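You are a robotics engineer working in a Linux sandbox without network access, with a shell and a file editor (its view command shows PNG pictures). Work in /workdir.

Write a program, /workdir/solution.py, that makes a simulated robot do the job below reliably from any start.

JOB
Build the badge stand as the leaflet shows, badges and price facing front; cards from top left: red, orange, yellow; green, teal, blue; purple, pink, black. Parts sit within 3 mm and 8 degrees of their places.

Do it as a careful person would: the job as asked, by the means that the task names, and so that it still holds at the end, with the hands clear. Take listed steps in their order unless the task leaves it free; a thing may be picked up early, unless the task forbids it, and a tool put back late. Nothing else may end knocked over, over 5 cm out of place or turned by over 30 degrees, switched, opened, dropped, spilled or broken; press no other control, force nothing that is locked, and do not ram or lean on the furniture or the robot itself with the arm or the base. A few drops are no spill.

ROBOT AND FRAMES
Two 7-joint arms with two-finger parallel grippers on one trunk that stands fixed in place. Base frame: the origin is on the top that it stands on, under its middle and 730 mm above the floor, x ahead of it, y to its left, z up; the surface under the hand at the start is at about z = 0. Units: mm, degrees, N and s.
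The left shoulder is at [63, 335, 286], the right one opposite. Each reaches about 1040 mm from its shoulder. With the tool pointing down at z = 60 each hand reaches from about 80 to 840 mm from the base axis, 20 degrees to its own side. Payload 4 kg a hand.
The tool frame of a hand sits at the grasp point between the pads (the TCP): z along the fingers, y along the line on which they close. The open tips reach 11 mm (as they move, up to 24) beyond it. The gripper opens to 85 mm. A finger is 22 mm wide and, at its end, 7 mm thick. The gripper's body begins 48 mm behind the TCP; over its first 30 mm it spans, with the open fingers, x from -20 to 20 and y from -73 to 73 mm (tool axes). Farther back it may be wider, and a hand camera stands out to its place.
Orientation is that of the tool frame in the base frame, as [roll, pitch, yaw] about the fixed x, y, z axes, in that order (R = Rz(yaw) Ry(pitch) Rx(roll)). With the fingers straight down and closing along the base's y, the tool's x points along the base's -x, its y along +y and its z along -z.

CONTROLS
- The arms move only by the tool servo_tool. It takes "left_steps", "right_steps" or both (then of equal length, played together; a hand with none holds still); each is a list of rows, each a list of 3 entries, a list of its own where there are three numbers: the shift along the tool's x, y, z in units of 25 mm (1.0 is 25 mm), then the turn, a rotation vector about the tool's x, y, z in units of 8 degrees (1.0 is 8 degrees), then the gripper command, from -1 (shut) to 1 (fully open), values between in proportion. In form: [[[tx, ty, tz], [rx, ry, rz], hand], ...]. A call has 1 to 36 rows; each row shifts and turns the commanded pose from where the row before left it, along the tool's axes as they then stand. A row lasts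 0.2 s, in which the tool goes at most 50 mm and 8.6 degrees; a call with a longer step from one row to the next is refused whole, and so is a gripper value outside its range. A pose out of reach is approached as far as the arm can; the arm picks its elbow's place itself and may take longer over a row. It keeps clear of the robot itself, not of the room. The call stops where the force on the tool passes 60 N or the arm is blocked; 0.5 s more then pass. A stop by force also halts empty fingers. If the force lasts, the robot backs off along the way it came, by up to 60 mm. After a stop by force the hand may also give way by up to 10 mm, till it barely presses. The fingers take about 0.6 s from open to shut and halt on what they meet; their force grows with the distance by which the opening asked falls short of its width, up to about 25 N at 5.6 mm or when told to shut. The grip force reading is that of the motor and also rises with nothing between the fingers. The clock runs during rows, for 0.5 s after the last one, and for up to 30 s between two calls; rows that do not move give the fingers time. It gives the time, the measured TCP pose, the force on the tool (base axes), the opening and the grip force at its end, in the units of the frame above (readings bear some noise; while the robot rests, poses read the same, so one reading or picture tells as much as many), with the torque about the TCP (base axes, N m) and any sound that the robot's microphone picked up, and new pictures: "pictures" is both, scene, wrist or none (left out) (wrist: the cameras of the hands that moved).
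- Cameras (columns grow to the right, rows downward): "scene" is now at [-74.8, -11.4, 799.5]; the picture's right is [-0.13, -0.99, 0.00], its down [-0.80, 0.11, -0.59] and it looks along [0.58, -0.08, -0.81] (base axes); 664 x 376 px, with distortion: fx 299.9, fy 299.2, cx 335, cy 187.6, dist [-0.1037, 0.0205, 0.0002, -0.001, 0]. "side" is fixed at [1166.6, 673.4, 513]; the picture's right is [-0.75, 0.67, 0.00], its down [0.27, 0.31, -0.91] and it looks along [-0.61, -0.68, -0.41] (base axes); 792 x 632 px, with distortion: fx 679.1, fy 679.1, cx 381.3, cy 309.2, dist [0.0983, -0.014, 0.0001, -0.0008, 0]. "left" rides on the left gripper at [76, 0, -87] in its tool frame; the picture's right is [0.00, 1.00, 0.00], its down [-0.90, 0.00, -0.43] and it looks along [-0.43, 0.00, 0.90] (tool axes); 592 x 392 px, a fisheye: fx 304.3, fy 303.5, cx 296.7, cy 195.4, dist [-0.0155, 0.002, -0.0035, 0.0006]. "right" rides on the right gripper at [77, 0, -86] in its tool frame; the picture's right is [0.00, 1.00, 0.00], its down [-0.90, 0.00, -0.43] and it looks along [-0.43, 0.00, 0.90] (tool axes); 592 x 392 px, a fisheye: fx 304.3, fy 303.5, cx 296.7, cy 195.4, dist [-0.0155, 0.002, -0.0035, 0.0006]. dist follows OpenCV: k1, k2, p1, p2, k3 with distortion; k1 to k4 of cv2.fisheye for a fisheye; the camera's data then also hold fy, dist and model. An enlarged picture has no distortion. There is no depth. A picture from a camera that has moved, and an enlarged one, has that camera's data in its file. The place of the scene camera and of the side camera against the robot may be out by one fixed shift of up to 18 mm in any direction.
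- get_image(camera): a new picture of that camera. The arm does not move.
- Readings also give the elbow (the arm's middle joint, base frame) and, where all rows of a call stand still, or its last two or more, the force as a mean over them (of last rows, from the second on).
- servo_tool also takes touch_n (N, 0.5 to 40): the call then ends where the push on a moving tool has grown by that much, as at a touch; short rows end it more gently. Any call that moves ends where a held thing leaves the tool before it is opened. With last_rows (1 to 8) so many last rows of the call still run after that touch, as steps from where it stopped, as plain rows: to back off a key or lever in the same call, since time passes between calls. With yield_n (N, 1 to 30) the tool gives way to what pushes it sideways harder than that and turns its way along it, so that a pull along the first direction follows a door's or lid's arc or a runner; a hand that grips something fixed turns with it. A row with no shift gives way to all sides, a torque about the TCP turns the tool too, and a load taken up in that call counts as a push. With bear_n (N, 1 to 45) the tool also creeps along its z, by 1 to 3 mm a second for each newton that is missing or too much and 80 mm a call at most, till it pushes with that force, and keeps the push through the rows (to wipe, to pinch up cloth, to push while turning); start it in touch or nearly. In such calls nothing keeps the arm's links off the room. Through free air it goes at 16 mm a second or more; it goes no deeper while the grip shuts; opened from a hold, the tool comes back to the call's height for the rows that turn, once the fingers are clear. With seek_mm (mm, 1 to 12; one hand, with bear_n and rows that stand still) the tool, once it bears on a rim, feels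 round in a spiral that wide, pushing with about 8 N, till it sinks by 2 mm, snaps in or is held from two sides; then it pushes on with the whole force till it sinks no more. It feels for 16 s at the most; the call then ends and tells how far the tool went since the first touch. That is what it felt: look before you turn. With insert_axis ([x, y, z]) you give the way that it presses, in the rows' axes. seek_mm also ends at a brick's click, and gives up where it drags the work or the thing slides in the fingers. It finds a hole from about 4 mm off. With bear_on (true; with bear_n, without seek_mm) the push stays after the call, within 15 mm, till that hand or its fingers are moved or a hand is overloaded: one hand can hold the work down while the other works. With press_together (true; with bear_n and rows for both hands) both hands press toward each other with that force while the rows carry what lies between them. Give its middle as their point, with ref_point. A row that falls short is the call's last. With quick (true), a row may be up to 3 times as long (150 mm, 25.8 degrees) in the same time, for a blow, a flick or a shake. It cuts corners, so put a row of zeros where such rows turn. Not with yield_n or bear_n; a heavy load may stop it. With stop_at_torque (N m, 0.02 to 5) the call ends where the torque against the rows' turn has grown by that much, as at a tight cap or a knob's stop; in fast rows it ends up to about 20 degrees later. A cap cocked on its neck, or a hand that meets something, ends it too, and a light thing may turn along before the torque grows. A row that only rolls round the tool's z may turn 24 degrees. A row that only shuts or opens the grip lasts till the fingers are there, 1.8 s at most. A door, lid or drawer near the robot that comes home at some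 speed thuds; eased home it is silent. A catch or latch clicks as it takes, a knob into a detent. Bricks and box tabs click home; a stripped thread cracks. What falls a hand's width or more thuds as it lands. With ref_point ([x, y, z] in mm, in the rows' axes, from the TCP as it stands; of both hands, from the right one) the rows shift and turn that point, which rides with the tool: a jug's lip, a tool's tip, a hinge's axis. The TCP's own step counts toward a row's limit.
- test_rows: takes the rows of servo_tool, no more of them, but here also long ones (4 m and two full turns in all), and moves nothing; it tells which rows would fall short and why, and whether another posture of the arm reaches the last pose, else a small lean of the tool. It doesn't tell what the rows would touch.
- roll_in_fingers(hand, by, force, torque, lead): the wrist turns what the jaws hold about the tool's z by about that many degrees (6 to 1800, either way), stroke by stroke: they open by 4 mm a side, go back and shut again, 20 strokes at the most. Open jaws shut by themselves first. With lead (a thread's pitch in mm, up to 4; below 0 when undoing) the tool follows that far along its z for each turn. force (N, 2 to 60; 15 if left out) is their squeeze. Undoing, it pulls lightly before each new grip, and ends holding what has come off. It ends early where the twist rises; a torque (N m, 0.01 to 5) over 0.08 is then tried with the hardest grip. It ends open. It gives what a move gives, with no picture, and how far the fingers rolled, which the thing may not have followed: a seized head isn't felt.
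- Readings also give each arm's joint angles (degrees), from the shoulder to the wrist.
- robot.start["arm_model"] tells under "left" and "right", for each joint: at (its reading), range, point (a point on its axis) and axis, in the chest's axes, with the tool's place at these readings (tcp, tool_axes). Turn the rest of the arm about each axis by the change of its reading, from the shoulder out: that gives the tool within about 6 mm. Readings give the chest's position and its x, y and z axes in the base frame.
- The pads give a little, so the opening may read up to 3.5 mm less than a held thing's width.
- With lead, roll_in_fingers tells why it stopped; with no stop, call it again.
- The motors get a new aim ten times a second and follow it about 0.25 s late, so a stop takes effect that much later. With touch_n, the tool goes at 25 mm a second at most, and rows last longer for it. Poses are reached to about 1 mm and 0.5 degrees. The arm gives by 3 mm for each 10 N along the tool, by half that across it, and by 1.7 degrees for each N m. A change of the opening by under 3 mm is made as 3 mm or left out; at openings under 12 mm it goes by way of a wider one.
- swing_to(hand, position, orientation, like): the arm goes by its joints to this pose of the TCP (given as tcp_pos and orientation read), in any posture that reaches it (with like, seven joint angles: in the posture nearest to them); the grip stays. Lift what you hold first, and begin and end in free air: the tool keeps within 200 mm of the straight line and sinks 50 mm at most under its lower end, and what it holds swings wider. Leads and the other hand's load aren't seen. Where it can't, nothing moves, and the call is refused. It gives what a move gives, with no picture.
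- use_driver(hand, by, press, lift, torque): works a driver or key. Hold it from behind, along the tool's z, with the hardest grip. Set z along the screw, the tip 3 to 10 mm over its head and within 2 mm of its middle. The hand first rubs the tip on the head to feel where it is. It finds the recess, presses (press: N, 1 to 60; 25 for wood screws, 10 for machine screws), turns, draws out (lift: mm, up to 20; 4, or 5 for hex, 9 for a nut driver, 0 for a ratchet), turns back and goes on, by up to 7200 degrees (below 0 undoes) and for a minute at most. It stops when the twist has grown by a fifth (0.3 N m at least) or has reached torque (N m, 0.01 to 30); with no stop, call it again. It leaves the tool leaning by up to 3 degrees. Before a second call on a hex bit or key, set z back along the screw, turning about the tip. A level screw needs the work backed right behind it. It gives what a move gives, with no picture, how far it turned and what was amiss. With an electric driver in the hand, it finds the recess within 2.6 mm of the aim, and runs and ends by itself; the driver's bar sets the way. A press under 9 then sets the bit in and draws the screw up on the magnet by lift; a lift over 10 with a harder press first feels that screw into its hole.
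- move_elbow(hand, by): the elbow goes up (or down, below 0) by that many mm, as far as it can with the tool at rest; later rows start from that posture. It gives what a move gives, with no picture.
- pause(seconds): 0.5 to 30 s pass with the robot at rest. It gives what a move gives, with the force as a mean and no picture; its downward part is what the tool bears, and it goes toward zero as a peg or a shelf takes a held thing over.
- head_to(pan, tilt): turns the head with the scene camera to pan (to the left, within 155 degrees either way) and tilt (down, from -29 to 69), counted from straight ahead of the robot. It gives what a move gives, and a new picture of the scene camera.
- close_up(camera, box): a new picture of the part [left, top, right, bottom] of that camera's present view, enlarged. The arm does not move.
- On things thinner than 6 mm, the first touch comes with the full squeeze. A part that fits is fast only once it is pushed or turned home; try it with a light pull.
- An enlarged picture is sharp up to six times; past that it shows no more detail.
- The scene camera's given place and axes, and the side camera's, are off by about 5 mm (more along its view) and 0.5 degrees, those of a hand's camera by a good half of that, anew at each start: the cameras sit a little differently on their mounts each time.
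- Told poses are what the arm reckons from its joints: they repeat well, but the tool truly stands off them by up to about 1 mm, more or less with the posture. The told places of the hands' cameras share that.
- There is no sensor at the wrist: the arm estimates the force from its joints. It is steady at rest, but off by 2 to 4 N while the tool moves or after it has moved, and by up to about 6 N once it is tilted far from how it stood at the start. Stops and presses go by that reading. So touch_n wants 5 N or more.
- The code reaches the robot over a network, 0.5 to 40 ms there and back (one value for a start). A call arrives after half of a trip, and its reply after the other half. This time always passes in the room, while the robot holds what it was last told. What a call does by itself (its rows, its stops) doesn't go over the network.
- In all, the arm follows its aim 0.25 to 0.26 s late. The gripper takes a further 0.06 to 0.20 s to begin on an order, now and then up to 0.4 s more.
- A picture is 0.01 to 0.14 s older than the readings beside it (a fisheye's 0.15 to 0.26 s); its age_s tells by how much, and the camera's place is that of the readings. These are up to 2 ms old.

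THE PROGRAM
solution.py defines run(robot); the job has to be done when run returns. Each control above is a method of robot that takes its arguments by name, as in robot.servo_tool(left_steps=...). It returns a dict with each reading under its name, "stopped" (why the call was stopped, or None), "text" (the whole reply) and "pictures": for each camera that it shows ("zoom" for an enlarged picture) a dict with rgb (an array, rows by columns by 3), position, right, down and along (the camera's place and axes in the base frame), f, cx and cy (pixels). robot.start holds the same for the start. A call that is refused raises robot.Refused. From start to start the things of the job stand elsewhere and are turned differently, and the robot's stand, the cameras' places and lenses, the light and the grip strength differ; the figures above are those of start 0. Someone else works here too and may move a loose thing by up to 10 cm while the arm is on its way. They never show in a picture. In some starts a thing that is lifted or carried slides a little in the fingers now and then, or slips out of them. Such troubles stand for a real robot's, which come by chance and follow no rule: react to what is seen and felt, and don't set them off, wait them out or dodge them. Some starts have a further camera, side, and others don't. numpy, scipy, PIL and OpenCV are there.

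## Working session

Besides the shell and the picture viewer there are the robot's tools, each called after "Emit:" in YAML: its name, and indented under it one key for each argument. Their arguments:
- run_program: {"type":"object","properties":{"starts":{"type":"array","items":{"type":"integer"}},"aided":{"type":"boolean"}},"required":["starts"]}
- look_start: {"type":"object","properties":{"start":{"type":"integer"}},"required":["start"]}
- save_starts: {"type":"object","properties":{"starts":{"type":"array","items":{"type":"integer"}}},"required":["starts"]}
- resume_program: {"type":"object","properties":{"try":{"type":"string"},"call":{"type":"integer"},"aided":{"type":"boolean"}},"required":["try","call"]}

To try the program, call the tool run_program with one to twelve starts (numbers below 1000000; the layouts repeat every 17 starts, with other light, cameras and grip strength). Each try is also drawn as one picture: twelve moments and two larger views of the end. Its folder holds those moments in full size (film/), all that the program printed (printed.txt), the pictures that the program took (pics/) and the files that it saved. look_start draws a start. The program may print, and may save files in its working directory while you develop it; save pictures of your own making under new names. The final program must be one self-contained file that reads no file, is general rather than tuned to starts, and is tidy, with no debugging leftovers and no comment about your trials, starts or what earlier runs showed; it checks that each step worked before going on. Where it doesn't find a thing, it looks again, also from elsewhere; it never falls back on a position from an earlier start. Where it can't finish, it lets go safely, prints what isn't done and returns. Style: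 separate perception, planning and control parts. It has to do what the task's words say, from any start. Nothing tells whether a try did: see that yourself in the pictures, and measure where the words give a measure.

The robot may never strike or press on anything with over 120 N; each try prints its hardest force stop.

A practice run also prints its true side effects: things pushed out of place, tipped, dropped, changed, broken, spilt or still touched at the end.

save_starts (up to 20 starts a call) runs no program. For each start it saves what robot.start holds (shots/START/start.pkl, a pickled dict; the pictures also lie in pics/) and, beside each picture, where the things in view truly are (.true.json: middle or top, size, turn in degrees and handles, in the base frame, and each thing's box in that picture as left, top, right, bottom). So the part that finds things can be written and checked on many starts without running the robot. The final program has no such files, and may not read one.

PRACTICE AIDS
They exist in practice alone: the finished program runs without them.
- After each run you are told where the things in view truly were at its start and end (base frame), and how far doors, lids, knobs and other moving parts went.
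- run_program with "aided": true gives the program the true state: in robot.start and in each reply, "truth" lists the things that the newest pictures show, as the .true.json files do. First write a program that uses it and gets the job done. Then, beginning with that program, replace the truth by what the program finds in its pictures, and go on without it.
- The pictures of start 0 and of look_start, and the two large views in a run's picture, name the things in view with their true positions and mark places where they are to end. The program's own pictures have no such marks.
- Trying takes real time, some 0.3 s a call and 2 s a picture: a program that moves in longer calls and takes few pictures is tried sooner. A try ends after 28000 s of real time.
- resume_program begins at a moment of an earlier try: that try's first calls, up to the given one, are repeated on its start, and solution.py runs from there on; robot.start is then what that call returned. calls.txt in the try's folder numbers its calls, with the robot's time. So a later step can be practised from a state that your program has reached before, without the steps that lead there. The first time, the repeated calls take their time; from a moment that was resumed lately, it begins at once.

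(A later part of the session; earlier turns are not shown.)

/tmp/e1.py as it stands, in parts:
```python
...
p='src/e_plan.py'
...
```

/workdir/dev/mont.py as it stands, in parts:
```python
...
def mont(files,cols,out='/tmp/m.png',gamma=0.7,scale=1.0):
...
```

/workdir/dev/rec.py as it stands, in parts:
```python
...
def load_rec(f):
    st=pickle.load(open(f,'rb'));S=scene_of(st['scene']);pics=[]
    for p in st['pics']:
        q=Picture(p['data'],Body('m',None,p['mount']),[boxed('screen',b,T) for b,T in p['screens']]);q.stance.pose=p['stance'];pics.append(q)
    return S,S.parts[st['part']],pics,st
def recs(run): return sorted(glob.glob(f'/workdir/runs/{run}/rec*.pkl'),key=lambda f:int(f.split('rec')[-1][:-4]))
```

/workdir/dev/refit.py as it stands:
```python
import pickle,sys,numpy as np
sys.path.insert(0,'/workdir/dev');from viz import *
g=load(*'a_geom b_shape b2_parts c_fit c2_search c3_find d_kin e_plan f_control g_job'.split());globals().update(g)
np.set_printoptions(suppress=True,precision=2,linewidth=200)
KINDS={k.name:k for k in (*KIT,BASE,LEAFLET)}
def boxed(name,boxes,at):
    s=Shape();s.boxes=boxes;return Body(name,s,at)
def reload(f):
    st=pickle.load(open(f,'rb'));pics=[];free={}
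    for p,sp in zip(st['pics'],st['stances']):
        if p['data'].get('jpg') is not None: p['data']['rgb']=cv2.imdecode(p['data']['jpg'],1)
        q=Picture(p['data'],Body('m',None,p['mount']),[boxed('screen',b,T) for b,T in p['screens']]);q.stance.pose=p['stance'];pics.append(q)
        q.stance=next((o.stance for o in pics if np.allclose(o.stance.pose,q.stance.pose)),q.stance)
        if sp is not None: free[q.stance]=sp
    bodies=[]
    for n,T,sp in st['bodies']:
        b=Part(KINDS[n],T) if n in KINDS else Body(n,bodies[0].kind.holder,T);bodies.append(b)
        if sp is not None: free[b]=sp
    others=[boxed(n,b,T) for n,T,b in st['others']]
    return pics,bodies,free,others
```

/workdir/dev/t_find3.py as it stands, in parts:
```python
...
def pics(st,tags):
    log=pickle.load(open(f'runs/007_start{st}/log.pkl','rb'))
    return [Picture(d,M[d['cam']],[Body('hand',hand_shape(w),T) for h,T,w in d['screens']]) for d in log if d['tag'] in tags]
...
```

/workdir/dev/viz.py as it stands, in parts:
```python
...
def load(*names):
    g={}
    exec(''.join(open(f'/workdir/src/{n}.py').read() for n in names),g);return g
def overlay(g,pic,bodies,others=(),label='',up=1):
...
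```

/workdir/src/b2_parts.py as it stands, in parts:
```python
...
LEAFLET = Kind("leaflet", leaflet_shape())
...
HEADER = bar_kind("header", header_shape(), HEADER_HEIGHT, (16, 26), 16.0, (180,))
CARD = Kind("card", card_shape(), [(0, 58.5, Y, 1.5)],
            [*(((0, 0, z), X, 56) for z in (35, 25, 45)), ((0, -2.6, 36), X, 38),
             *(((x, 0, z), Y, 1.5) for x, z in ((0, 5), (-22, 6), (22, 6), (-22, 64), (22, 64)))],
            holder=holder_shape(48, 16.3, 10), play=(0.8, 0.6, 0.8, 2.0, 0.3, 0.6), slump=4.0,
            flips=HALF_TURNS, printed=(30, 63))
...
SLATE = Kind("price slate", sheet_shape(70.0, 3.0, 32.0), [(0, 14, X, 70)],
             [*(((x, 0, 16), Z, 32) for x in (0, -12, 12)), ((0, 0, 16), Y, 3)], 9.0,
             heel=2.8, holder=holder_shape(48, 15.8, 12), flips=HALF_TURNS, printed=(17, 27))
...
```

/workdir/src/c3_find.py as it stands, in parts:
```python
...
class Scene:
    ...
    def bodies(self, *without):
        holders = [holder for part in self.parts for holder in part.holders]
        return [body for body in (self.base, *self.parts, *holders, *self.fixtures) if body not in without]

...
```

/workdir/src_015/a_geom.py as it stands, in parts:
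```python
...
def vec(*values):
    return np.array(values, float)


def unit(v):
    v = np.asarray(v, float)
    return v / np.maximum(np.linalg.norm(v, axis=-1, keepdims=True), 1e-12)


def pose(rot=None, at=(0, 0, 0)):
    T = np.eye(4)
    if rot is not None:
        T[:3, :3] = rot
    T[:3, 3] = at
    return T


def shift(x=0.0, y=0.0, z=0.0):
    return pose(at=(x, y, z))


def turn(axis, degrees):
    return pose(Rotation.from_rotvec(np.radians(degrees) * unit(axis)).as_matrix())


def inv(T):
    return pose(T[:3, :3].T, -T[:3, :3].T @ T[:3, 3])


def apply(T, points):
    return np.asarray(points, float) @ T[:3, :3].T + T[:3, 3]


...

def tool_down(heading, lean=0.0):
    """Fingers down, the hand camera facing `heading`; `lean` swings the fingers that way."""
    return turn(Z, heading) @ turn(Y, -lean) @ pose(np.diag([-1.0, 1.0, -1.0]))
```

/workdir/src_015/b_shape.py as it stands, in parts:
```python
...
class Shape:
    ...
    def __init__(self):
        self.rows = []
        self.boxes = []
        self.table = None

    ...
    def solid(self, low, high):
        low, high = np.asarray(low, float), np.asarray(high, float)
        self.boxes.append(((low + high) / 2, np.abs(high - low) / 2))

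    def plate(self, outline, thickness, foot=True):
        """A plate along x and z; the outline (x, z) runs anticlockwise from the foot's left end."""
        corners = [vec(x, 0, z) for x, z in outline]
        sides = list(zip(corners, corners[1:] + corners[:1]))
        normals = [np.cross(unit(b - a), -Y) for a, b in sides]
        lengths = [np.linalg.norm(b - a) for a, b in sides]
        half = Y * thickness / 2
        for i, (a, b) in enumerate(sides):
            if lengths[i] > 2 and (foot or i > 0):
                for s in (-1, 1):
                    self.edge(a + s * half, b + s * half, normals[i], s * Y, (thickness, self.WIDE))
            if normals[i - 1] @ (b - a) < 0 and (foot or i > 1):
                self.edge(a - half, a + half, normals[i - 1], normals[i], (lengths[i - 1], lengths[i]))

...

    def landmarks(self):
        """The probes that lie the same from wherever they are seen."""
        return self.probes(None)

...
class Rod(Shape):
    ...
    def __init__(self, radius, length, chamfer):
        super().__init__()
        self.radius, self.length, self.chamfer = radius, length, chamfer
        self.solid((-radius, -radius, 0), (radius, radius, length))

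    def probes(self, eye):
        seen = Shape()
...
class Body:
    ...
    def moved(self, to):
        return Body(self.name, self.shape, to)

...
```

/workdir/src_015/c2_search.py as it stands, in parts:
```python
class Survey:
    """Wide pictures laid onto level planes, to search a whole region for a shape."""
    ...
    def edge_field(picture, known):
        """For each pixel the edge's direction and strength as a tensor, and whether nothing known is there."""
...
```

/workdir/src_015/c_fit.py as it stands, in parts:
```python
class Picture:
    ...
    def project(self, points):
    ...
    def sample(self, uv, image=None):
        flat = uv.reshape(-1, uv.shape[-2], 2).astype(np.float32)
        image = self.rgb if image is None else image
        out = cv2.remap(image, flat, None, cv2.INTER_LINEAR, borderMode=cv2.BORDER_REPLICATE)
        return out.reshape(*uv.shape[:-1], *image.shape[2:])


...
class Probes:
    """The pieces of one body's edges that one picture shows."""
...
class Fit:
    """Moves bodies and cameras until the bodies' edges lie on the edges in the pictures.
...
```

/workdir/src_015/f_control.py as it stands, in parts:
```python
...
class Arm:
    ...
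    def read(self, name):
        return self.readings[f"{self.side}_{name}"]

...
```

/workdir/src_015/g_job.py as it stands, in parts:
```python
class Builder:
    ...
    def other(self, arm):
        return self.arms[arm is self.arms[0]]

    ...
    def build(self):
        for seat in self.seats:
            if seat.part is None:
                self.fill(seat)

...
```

View /tmp/m.png

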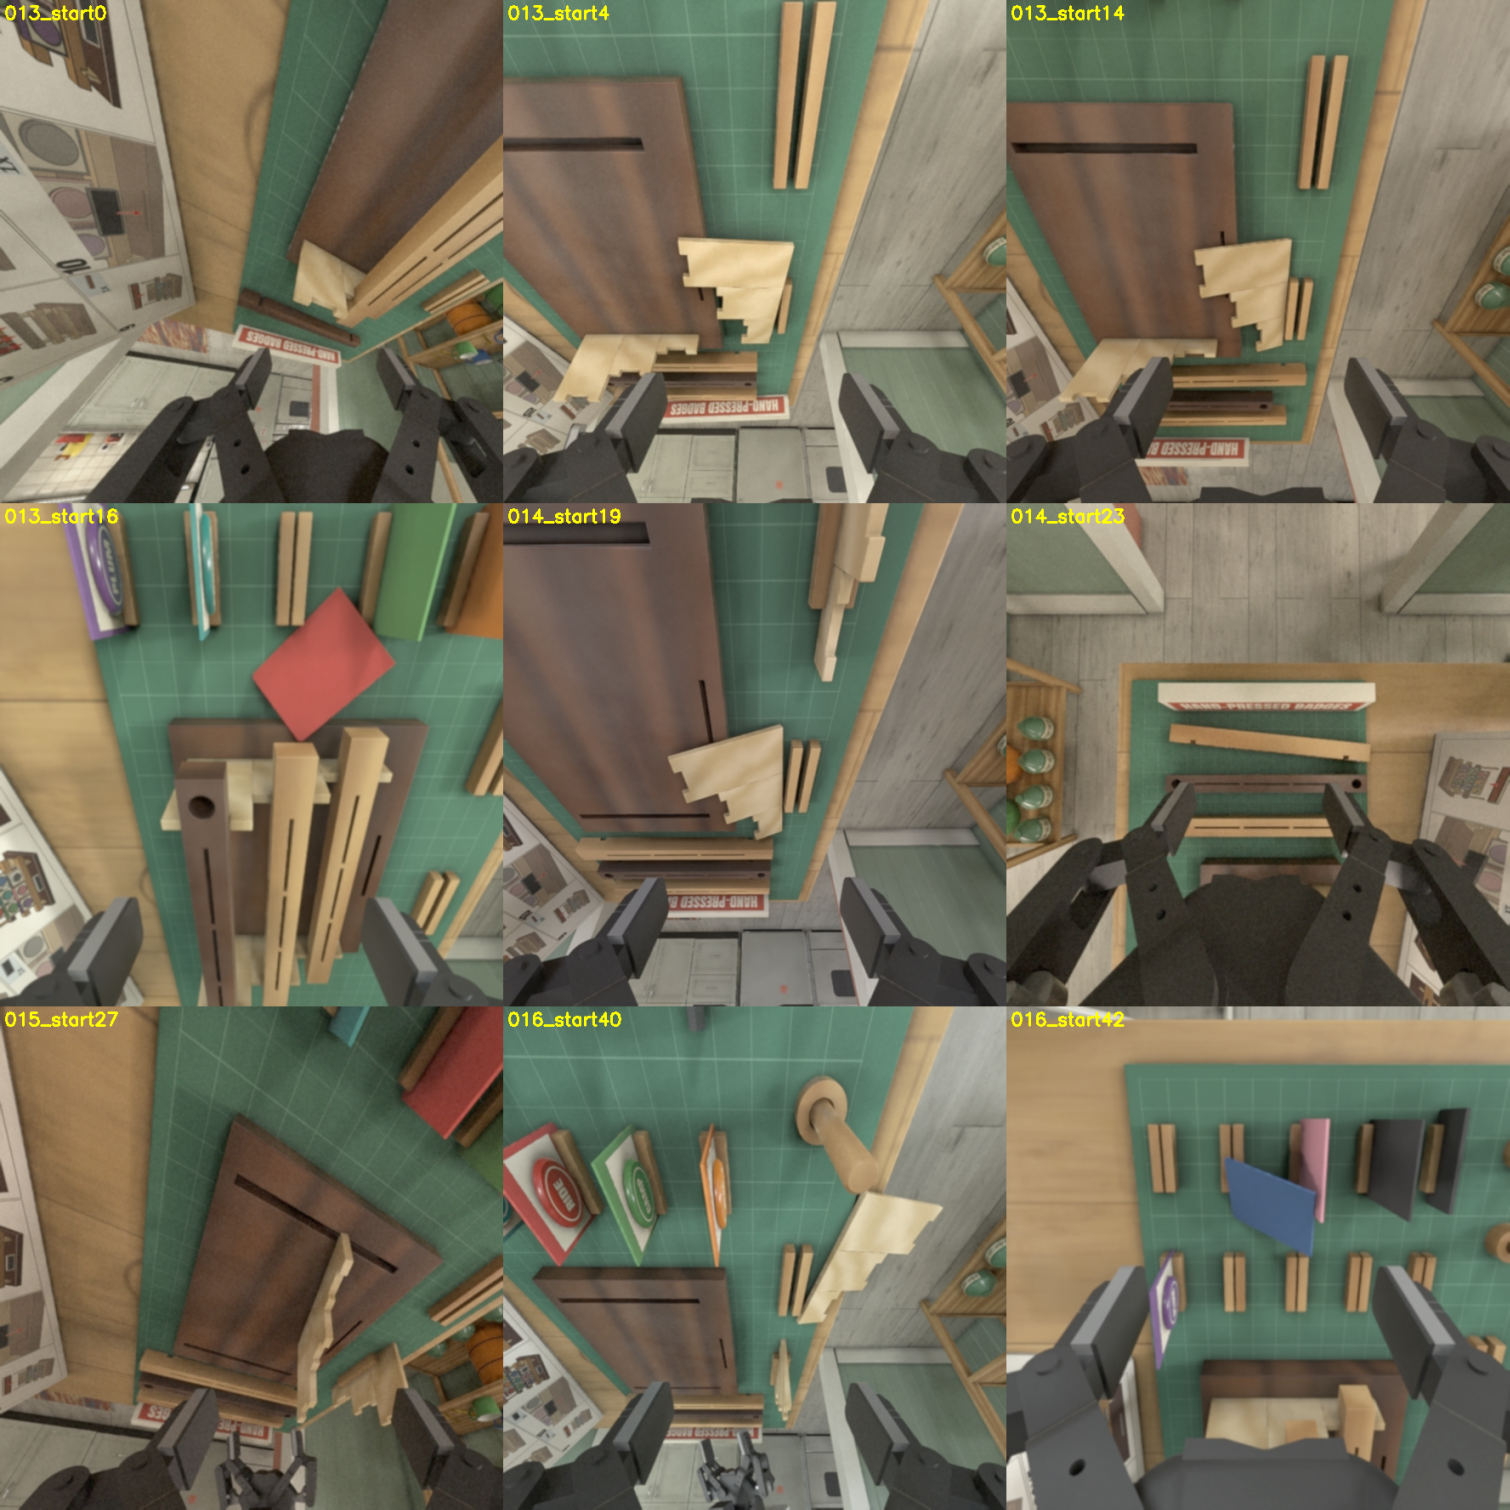

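```bash
cd /workdir && cat > src/c2b_cloud.py <<'EOF'
class EdgeCloud:
    """The cells of a region where several pictures agree on an edge, to search it for a shape that lies anyhow."""

    CELL = 2.5

    def __init__(self, pictures, low, high, known):
        self.low = low
        axes = [np.arange(a, b, self.CELL, dtype=np.float32) for a, b in zip(low, high)]
        grid = np.stack(np.meshgrid(*axes, indexing="ij"), -1)
        fields = [self.new_edges(picture, known) for picture in pictures]
        busy = sum(np.abs(self.look_up(picture, field, grid)) for picture, field in zip(pictures, fields)) > 2.2
        self.points = grid[busy].astype(float)
        self.runs, self.strengths = self.agreement(pictures, fields)
        self.cells = np.zeros((*busy.shape, 3), np.float32)
        self.cells[busy] = self.runs * self.strengths[:, None] ** 0.125
        self.cells = np.pad(self.cells, ((0, 1), (0, 1), (0, 1), (0, 0)))

    @staticmethod
    def new_edges(picture, known):
        """The edges that no known thing accounts for: their strength, with twice their normal's angle as the phase."""
        printed = [body for body in known if body.shape in (CARD.shape, SLATE.shape, HEADER.shape, LEAFLET.shape)]
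        uu, uv, vv, new = np.moveaxis(Survey.edge_field(picture, printed), -1, 0).copy()
        for body in known:
            cv2.polylines(new, np.stack(Probes(picture, body, known).ends, 1).round().astype(np.int32), False, 0, 4)
        return np.pad(new * (uu - vv + 2j * uv), ((0, 1), (0, 1)))

    @staticmethod
    def look_up(picture, field, points):
        u, v = np.moveaxis(np.clip(picture.project(points).round(), -1, picture.size).astype(int), -1, 0)
        return field[v, u]

    def agreement(self, pictures, fields):
        """For each point the direction of the edge that most pictures see there, and how surely they do."""
        normals, weights = [], []
        for picture, field in zip(pictures, fields):
            edge, uv = self.look_up(picture, field, self.points), picture.project(self.points)
            across = np.stack([np.cos(np.angle(edge) / 2), np.sin(np.angle(edge) / 2)], 1)
            normals.append(unit(np.stack([((picture.project(self.points + axis) - uv) * across).sum(1)
                                          for axis in (X, Y, Z)], 1)))
            weights.append(np.abs(edge))
        runs, votes = np.zeros_like(self.points), np.zeros(len(self.points))
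        for a, b in itertools.combinations(normals, 2):
            run = unit(np.cross(a, b))
            vote = sum(w * np.exp(-((n * run).sum(1) / 0.15) ** 2) for n, w in zip(normals, weights))
            runs[vote > votes], votes = run[vote > votes], np.maximum(vote, votes)
        return runs, np.clip((votes - 1.8) / 2.5, 0, 1)

    def lines(self, count):
        """The plainest straight edges, as pairs of end points."""
        points, runs, weights = (a[self.strengths > 0.2] for a in (self.points, self.runs, self.strengths))
        lines = []
        while len(lines) < 5 * count and weights.any():
            seed = weights.argmax()
            middle, run, near = points[seed], runs[seed], np.arange(len(points)) == seed
            for reach in (12, 30, 70, 300):
                along = (points - middle) @ run
                inside = np.linalg.norm(points - middle - np.outer(along, run), axis=1) < 3.6
                inside &= (np.abs(runs @ run) > 0.95) & (np.abs(along) < reach) & (weights > 0)
                stops = np.sort([-1e3, 0, 1e3, *along[inside]])
                breaks = np.flatnonzero(np.diff(stops) > 12)
                start, end = stops[breaks[stops[breaks] < 0][-1] + 1], stops[breaks[stops[breaks] >= 0][0]]
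                if end - start < min(reach, 16):
                    break
                near |= inside & (along >= start) & (along <= end)
                middle = np.average(points[near], 0, weights[near])
                run = np.linalg.svd((points[near] - middle) * weights[near, None], full_matrices=False)[2][0]
            along = (points[near] - middle) @ run
            lines.append((weights[near].sum(), middle + along.min() * run, middle + along.max() * run))
            weights[near] = 0
        return [line[1:] for line in sorted(lines, key=lambda line: -line[0])[:count]]

    def scores(self, poses, points, runs):
        """How well edges through these points, running these ways, show at each pose."""
        R = poses[:, :3, :3].transpose(0, 2, 1).astype(np.float32)
        cells = np.rint((points.astype(np.float32) @ R + (poses[:, None, :3, 3] - self.low)) / self.CELL).astype(int)
        i, j, k = np.moveaxis(np.clip(cells, -1, np.array(self.cells.shape[:3]) - 1), -1, 0)
        return ((self.cells[i, j, k] * (runs.astype(np.float32) @ R)).sum(-1) ** 8).mean(1)

    def candidates(self, shape, count):
        """The likeliest poses: each of the shape's long edges is laid along each line, slid along it and rolled."""
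        spines = shape.spines()
        samples = [(point, unit(b - a)) for a, b in spines
                   for point in np.linspace(a, b, 2 + int(np.linalg.norm(b - a) / 14))]
        points, runs = (np.array(column) for column in zip(*samples))
        found = []
        for line, spine in itertools.product(self.lines(40), [*spines, *(ends[::-1] for ends in spines)]):
            seen, length = (np.linalg.norm(b - a) for a, b in (line, spine))
            if 0.35 * length < seen < length + 25:
                onto, back = along_line(*line), inv(along_line(*spine))
                radius = np.linalg.norm(apply(back, points)[:, 1:], axis=1).max()
                rolls = np.tile(np.eye(4), (int(radius * 1.6), 1, 1))
                rolls[:, :3, :3] = Rotation.from_euler("x", np.arange(len(rolls))[:, None] * math.tau / len(rolls)).as_matrix()
                slides = np.array([shift(x) for x in np.arange(-abs(length - seen) / 2 - 3, abs(length - seen) / 2 + 4, 3)])
                poses = (onto @ slides[:, None] @ rolls @ back).reshape(-1, 4, 4)
                poses = poses[(poses[:, 2, :3] @ points.T).min(1) + poses[:, 2, 3] > self.low[2]]
                if len(poses):
                    scores = self.scores(poses, points, runs)
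                    found.append((scores.max(), poses[scores.argmax()]))
        chosen = []
        for score, T in sorted(found, key=lambda candidate: -candidate[0]):
            if len(chosen) < count and all(apart(apply(T, points), apply(other, points)) > 3 for _, other in chosen):
                chosen.append((score, T))
        return chosen


def apart(a, b):
    """How far the points of one set lie from their nearest in the other, on average."""
    return np.linalg.norm(a[:, None] - b, axis=-1).min(1).mean()


EOF
cat > /tmp/e.py <<'EOF'
import sys
sys.path.insert(0,'/workdir/dev');from ed import *
sub('src/a_geom.py','''def tool_down(''','''def along_line(a, b):
    """A pose midway between two points, with x from one to the other."""
    along = unit(b - a)
    side = unit(np.cross(Z + 0.01 * X, along))
    return pose(np.array([along, side, np.cross(along, side)]).T, (a + b) / 2)


def tool_down(''')
sub('src/b_shape.py','''        self.rows = []
''','''        self.rows = []
        self.outline = []
''')
sub('src/b_shape.py','''                    self.edge(a + s * half, b + s * half, normals[i], s * Y, (thickness, self.WIDE))
''','''                    self.edge(a + s * half, b + s * half, normals[i], s * Y, (thickness, self.WIDE))
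                self.outline += [(a + s * half, b + s * half) for s in ((-1, 1) if thickness > 4 else (0,))]
''')
sub('src/b_shape.py','''    def landmarks(self):
        """The probes''','''    def spines(self):
        return [(a,b) for a,b in self.outline if np.linalg.norm(b-a)>10]

    def landmarks(self):
        """The probes''')
sub('src/b_shape.py','''        self.solid((-radius, -radius, 0), (radius, radius, length))
''','''        self.solid((-radius, -radius, 0), (radius, radius, length))
        self.outline = [apply(turn(Z, angle), [(radius, 0, 0), (radius, 0, length)]) for angle in range(0, 360, 60)]
''')
for f in ('dev/build.sh','dev/viz.py','dev/refit.py'): sub(f,'c2_search c3_find','c2_search c2b_cloud c3_find')
EOF
python3 /tmp/e.py
cat > dev/t_cloud.py <<'EOF'
import sys,time;sys.path.insert(0,'/workdir/dev');from rec import *
CASES=[('013_start0',0),('013_start4',0),('013_start14',0),('013_start16',0),('014_start19',0),('014_start23',0),('015_start27',0),('016_start40',0),('016_start42',4)]
ims=[]
for run,i in [CASES[int(a)] for a in sys.argv[1:]] or CASES:
    f=recs(run)[i];S,p,pics,st=load_rec(f);c,r=st['region'];known=S.bodies(p)
    t=time.time();C=EdgeCloud(pics,vec(c[0]-200,c[1]-200,-25),vec(c[0]+200,c[1]+200,150),known);t1=time.time()
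    L=C.lines(40);t2=time.time()
    cand=C.candidates(p.shape,8);t3=time.time()
    print(run,p.name,len(C.points),f'{t1-t:.1f} {t2-t1:.1f} {t3-t2:.1f}',[(round(float(s),2),apply(T,p.kind.middle).round().tolist()) for s,T in cand[:4]])
    q=pics[0];im=overlay(g,q,[p.moved(cand[0][1])],label=run)
    for a,b in L: cv2.line(im,*[tuple(int(v) for v in q.project(x)) for x in (a,b)],(255,255,0),1)
    ims.append(im)
mont(ims,3,scale=0.85)
EOF
python3 dev/t_cloud.py
```

```text
013_start0 drilled rail 273877 7.2 5.1 9.1 [(0.56, [569.0, -223.0, 21.0]), (0.56, [566.0, -221.0, 20.0]), (0.55, [571.0, -223.0, 21.0]), (0.54, [563.0, -223.0, 21.0])]
013_start4 cheek 304397 7.9 5.7 19.7 [(0.45, [677.0, -20.0, 35.0]), (0.44, [676.0, -24.0, 31.0]), (0.44, [677.0, -22.0, 34.0]), (0.44, [679.0, -18.0, 31.0])]
013_start14 cheek 210122 5.9 5.2 12.5 [(0.37, [618.0, -31.0, 31.0]), (0.31, [625.0, -32.0, 29.0]), (0.3, [628.0, -32.0, 26.0]), (0.3, [625.0, -32.0, 30.0])]
013_start16 red card 51742 3.8 1.0 1.6 [(0.37, [580.0, 174.0, 24.0]), (0.32, [398.0, 122.0, 1.0]), (0.31, [579.0, 172.0, 22.0]), (0.28, [594.0, 44.0, 90.0])]
014_start19 cheek 208288 5.8 4.4 10.7 [(0.42, [662.0, -59.0, 31.0]), (0.38, [665.0, -62.0, 32.0]), (0.31, [673.0, -61.0, 28.0]), (0.29, [662.0, -59.0, 34.0])]
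014_start23 plain rail 245474 6.6 6.7 8.4 [(0.64, [563.0, -266.0, 17.0]), (0.64, [572.0, -267.0, 17.0]), (0.63, [561.0, -265.0, 20.0]), (0.63, [561.0, -266.0, 19.0])]
015_start27 cheek 178012 4.6 2.5 9.6 [(0.29, [590.0, 51.0, 73.0]), (0.25, [591.0, 50.0, 72.0]), (0.22, [590.0, 48.0, 79.0]), (0.21, [591.0, 52.0, 69.0])]
016_start40 cheek 204921 5.9 3.9 11.2 [(0.39, [795.0, 129.0, 5.0]), (0.37, [795.0, 130.0, 3.0]), (0.27, [803.0, 175.0, -1.0]), (0.27, [715.0, 192.0, 29.0])]
016_start42 blue card 85525 4.3 1.6 2.5 [(0.41, [535.0, 291.0, 42.0]), (0.31, [586.0, 233.0, 16.0]), (0.3, [585.0, 231.0, 22.0]), (0.3, [530.0, 297.0, 42.0])]
```

View /tmp/m.png

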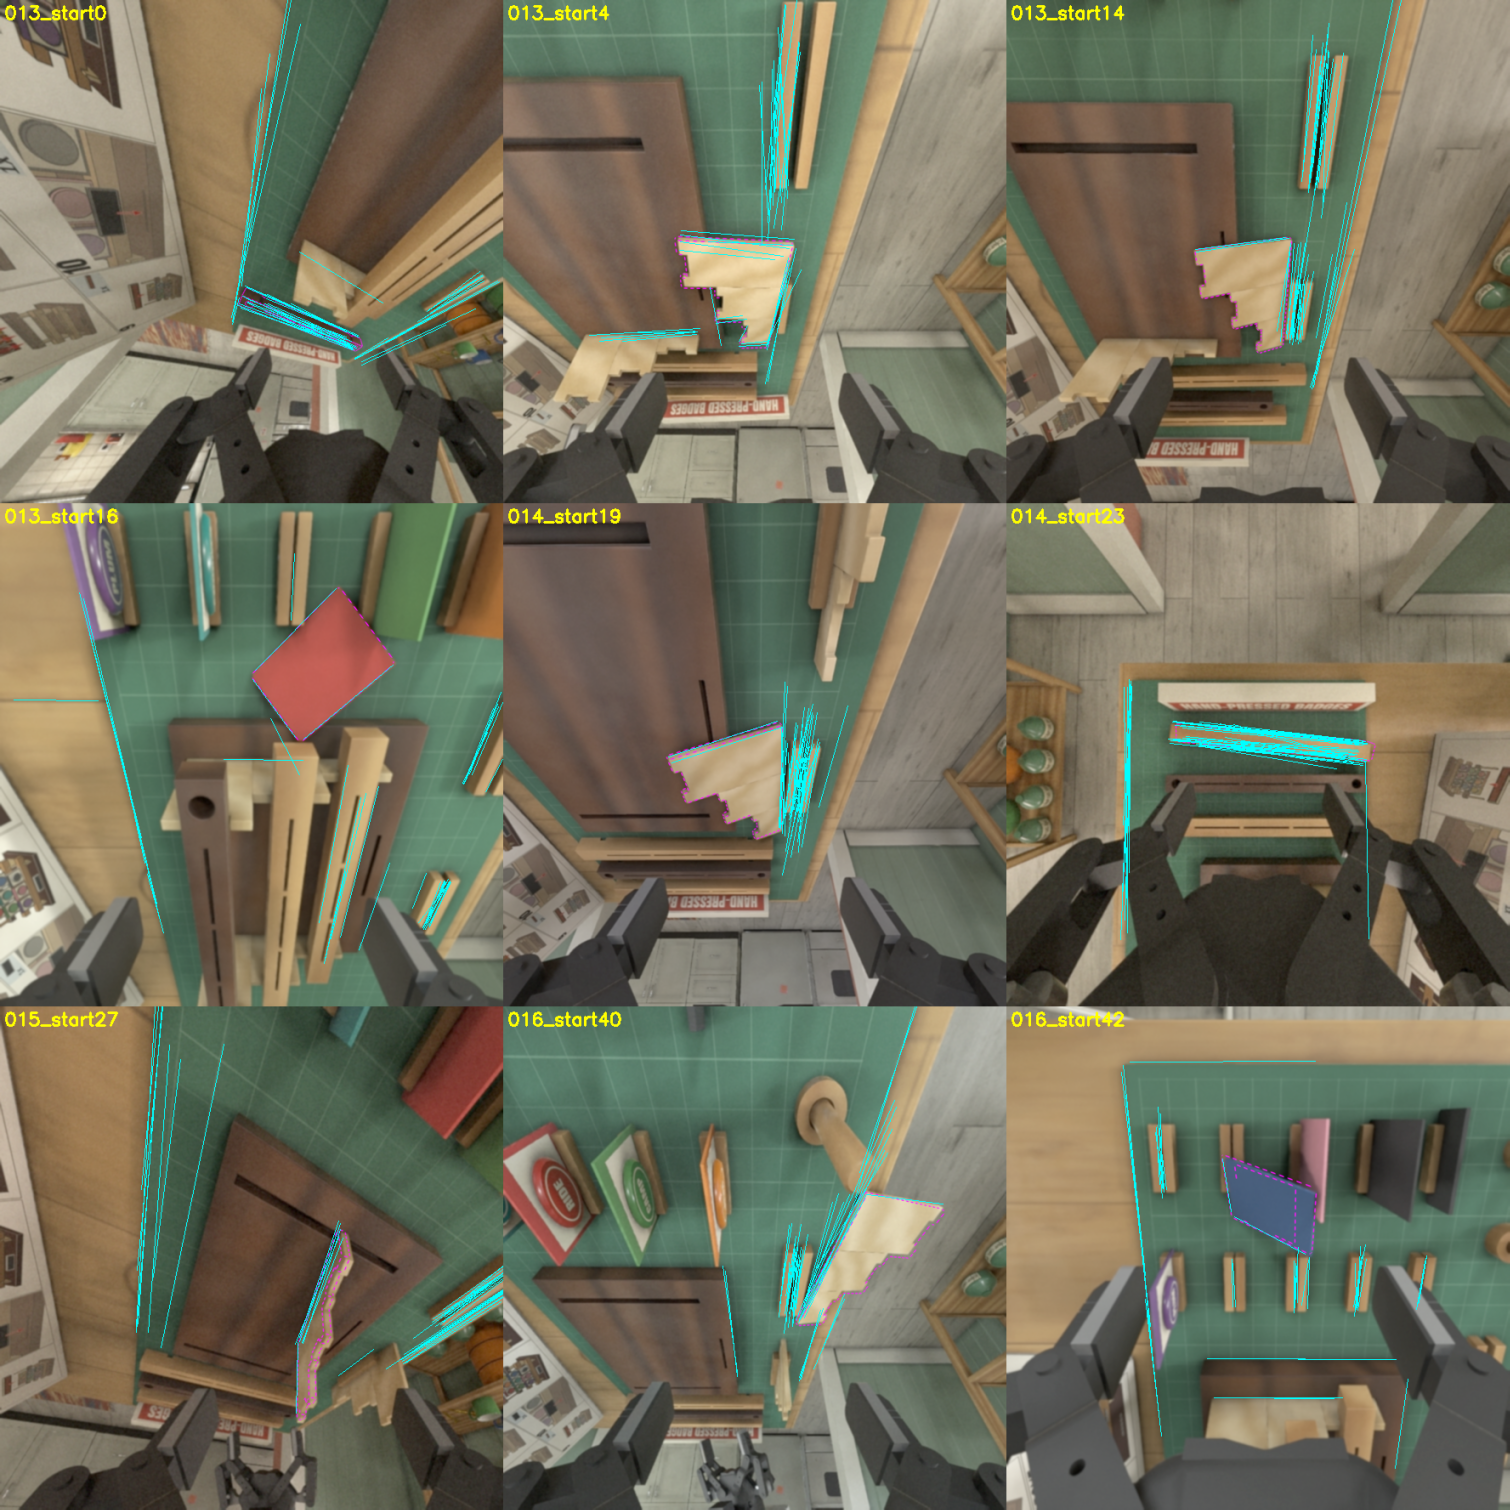

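```bash
cd /workdir && grep -n "inspect" runs/016_start36/trace.txt | head -12 | cut -c1-120; grep -B1 "inspect price" runs/016_start36/trace.txt | cut -c1-100; cat > /tmp/t.py <<'EOF'
import sys;sys.path.insert(0,'/workdir/dev');from rec import *
ims=[]
for run in ('016_start36','016_start41'):
  row=[]
  for n in range(1,12):
    pics,bodies,free,others=reload(f'/workdir/runs/{run}/f{n:03d}.pkl')
    b=bodies[0]
    if b.kind not in(CARD,SLATE): continue
    st=pickle.load(open(f'/workdir/runs/{run}/f{n:03d}.pkl','rb'))
    Fit(pics,bodies,free,others)
    xs,zs=np.arange(-40,40,.4),np.arange(76,-6,-.4)
    P=np.stack(np.meshgrid(xs,[-.8],zs,indexing='ij'),-1)[:,0].transpose(1,0,2)
    row.append(np.clip(pics[0].sample(pics[0].project(apply(b.pose,P)))[...,::-1],0,255).astype(np.uint8))
  ims+=row[:10]
mont(ims,5)
EOF
python3 /tmp/t.py
```

```text
9:[40 t=131]    inspect card [560.36 219.28] 90 [0.89 0.35 0.36] 
11:[40 t=131]    inspect card [610.33 319.21] 90 [0.26 0.26 0.29] 
13:[40 t=131]    inspect card [509.94 219.1 ] 90 [0.31 0.66 0.73] 
15:[40 t=131]    inspect card [610.43 219.3 ] 90 [0.43 0.7  0.49] 
17:[40 t=131]    inspect card [459.62 218.97] 90 None 
19:[40 t=131]    inspect card [510.16 319.36] 90 [0.34 0.52 0.91] 
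21:[40 t=131]    inspect card [660.59 219.41] 90 [0.97 0.58 0.31] 
23:[40 t=131]    inspect card [560.37 319.34] 90 [1.09 0.75 0.96] 
25:[42 t=135]    inspect card [460.01 219.28] 90 [0.55 0.41 0.76] 
27:[42 t=135]    inspect card [460.25 319.49] 90 [1.13 1.   0.4 ] 
29:[44 t=138]    inspect price slate [659.89 319.55] 90 [0.22 0.23 0.24] 
[44 t=138]   fit11 price  s=0.72/40 x=0.84 z=0.67 m=13 d=[ 0.01  0.42  0.07  2.49 -0.    0.41] | hol
[44 t=138]    inspect price slate [659.89 319.55] 90 [0.22 0.23 0.24] 
```

View /tmp/m.png

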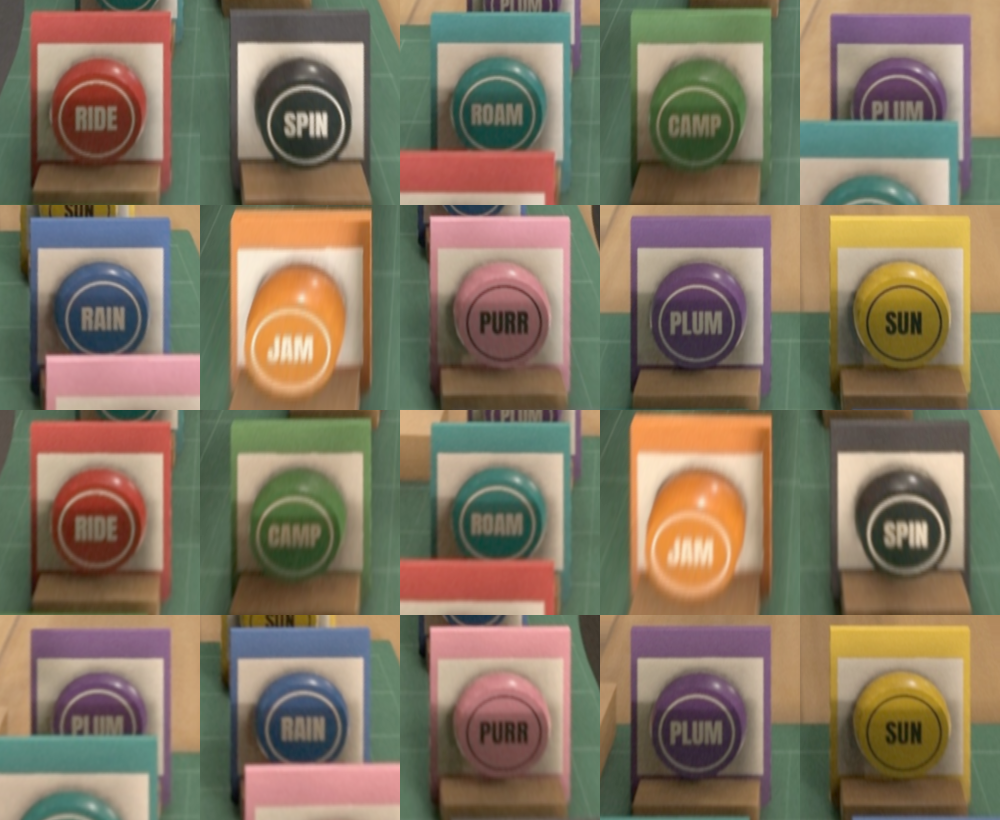

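```bash
cd /workdir && awk '/SEAT red card/,/DONE red/' runs/016_start36/trace.txt | grep fit | cut -c1-110; awk '/SEAT price/,/DONE price/' runs/016_start36/trace.txt | grep fit | cut -c1-110; a=$(awk '/SEAT red card/,/DONE red/' runs/016_start36/trace.txt | grep -o 'fit[0-9]*' | sed -n 5p | tr -d fit); b=$(awk '/SEAT price/,/DONE price/' runs/016_start36/trace.txt | grep -o 'fit[0-9]*' | sed -n 5p | tr -d fit); cat > /tmp/t.py <<EOF
import sys;sys.path.insert(0,'/workdir/dev');from rec import *
ims=[]
for n in ($a,$b):
    pics,bodies,free,others=reload(f'/workdir/runs/016_start36/f{n:03d}.pkl')
    ims+=[overlay(g,q,[]) for q in pics[:3]]
mont(ims,3,scale=.8)
EOF
python3 /tmp/t.py
```

```text
[203 t=395]   fit66 red ca s=0.84/37 x=0.84 z=0.81 m=17 d=[-0.07  0.27 -0.2  -0.35  0.01  0.04]
[211 t=409]   fit67 red ca s=0.89/74 x=0.91 z=0.81 m=37 d=[ 0.18 -0.19 -0.5  -0.06  0.08  0.03] | drille s=0.8
[211 t=409]   fit68 red ca s=0.78/78 x=0.85 z=0.60 m=30 d=[-0.72 -0.88  0.97 -0.12  0.02  0.06] | drille s=0.8
[211 t=409]   fit69 red ca s=0.88/75 x=0.90 z=0.80 m=37 d=[ 0.27 -0.19  3.06 -0.08  0.12  0.02] | drille s=0.8
[216 t=416]   fit70 red ca s=0.87/117 x=0.91 z=0.74 m=55 d=[ 0.38 -0.44 -0.59 -0.07  0.01  0.06] | drille s=0.
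[216 t=416]   fit71 red ca s=0.86/121 x=0.91 z=0.73 m=56 d=[ 0.5  -0.55 -0.78 -0.09  0.03  0.08] | drille s=0.
[216 t=416]   fit72 red ca s=0.87/121 x=0.90 z=0.75 m=57 d=[ 0.52 -0.52  3.06 -0.07  0.03  0.07] | drille s=0.
[222 t=424]   fit73 red ca s=0.82/76 x=0.86 z=0.73 m=33 d=[-0.12 -0.31  0.4   0.03  0.03 -0.14] | drille s=0.7
[222 t=424]   fit74 red ca s=0.82/76 x=0.86 z=0.73 m=33 d=[-0.16 -0.74 -2.29  0.02  0.04 -0.14] | drille s=0.7
[475 t=850]   fit178 price  s=0.76/39 x=0.86 z=0.71 m=14 d=[-0.27 -0.05  0.2   0.38 -0.    0.07]
[484 t=871]   fit179 price  s=0.79/47 x=0.63 z=0.82 m=19 d=[-0.07 -0.4   0.51 -0.13  0.15 -0.1 ] | base s=0.91
[484 t=871]   fit180 price  s=0.79/47 x=0.62 z=0.82 m=19 d=[-0.09 -0.59  0.7  -0.13  0.16 -0.11] | base s=0.92
[484 t=871]   fit181 price  s=0.80/51 x=0.49 z=0.91 m=21 d=[-0.06  2.42 -0.32 -2.38  0.06 -0.23] | base s=0.92
[489 t=877]   fit182 price  s=0.76/55 x=0.57 z=0.79 m=20 d=[-0.16 -0.38  0.17 -0.33  0.05 -0.07] | base s=0.94
[489 t=877]   fit183 price  s=0.81/57 x=0.34 z=0.93 m=24 d=[ 0.06  0.62 -1.38 -1.28 -0.02 -0.09] | base s=0.91
[489 t=877]   fit184 price  s=0.78/35 x=0.47 z=0.88 m=14 d=[-0.22  1.67  0.19 -2.99  0.15  0.  ] | base s=0.94
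[495 t=885]   fit185 price  s=0.77/45 x=0.74 z=0.76 m=17 d=[-0.09 -0.03  0.4  -0.51 -0.07 -0.13] | base s=0.92
[495 t=885]   fit186 price  s=0.79/43 x=0.81 z=0.77 m=17 d=[-0.22 -0.1  -2.24 -0.62 -0.15 -0.11] | base s=0.92
```

View /tmp/m.png

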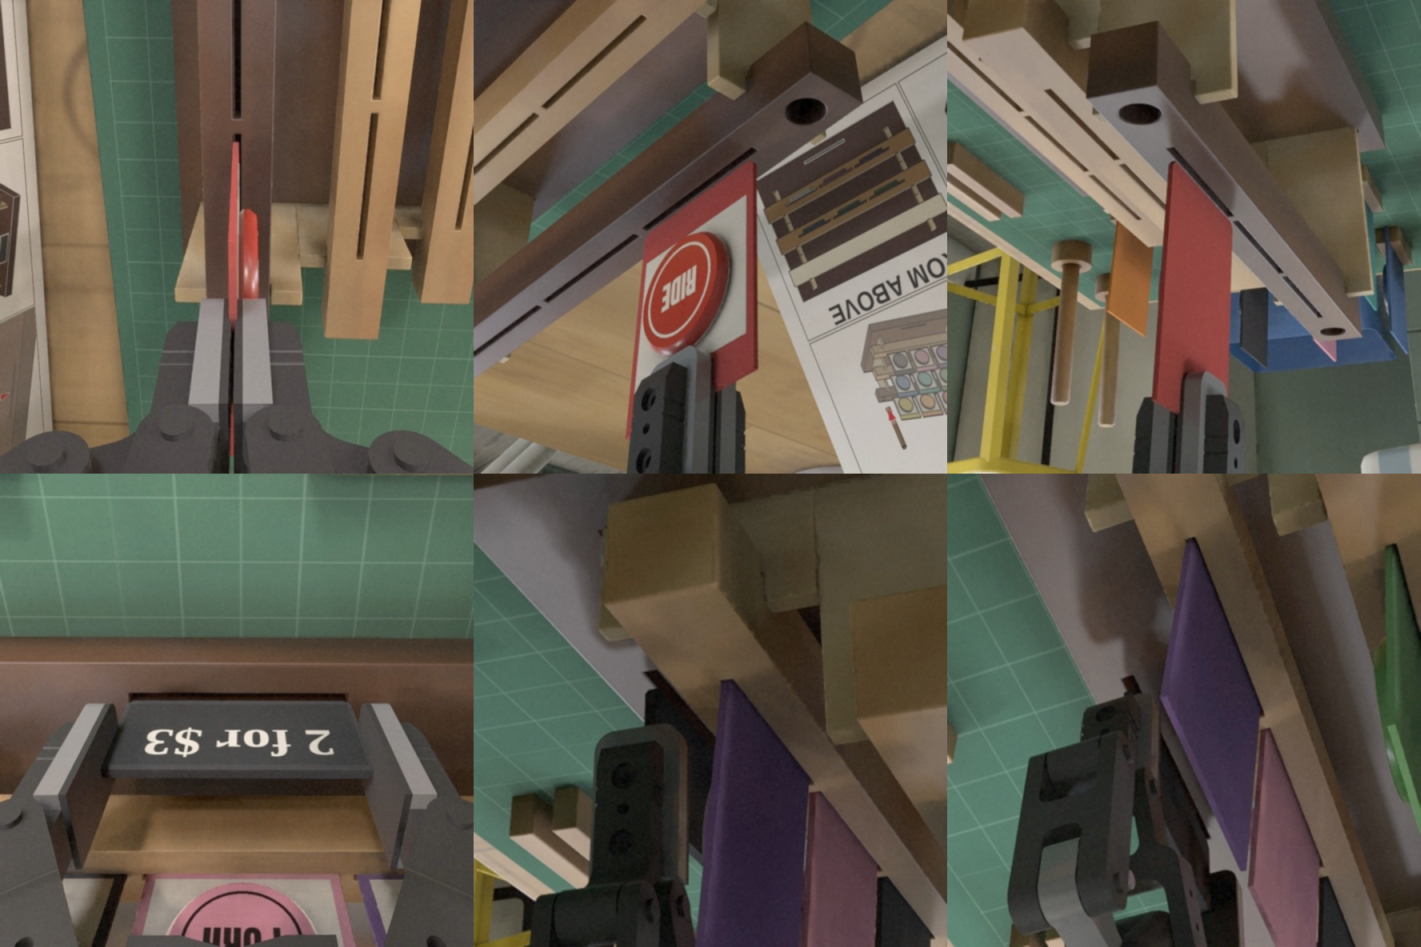

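```bash
cd /workdir && cat > /tmp/t.py <<EOF
import sys,re;sys.path.insert(0,'/workdir/dev');from rec import *
ims=[]
for run in ('016_start36','016_start41','016_start44','016_start47'):
    t=open(f'/workdir/runs/{run}/trace.txt').read().split('SEAT price')[1]
    n=int(re.findall(r'fit(\d+)',t)[1])
    pics,bodies,free,others=reload(f'/workdir/runs/{run}/f{n:03d}.pkl')
    b=bodies[0];Fit(pics,bodies,free,others)
    xs,zs=np.arange(-40,40,.2),np.arange(38,-6,-.2)
    P=np.stack(np.meshgrid(xs,[-1.5],zs,indexing='ij'),-1)[:,0].transpose(1,0,2)
    im=np.clip(pics[0].sample(pics[0].project(apply(b.pose,P)))[...,::-1],0,255).astype(np.uint8)
    w=im[40:180,60:340].mean(-1);w=(w>(np.median(w)+w.max())/2).sum(1);print(run,np.average(zs[40:180],weights=w),zs[40:180][w>0][[0,-1]])
    for z in(0,16,32): cv2.line(im,(0,int((38-z)*5)),(30,int((38-z)*5)),(255,0,255))
    ims.append(im)
mont(ims,2)
EOF
python3 /tmp/t.py
```

```text
016_start36 20.26400332917162 [27.  14.4]
016_start41 20.31792248672019 [27.2 14.4]
016_start44 20.345953414922768 [27.2 14.4]
016_start47 20.26109794628727 [27.  14.4]
```

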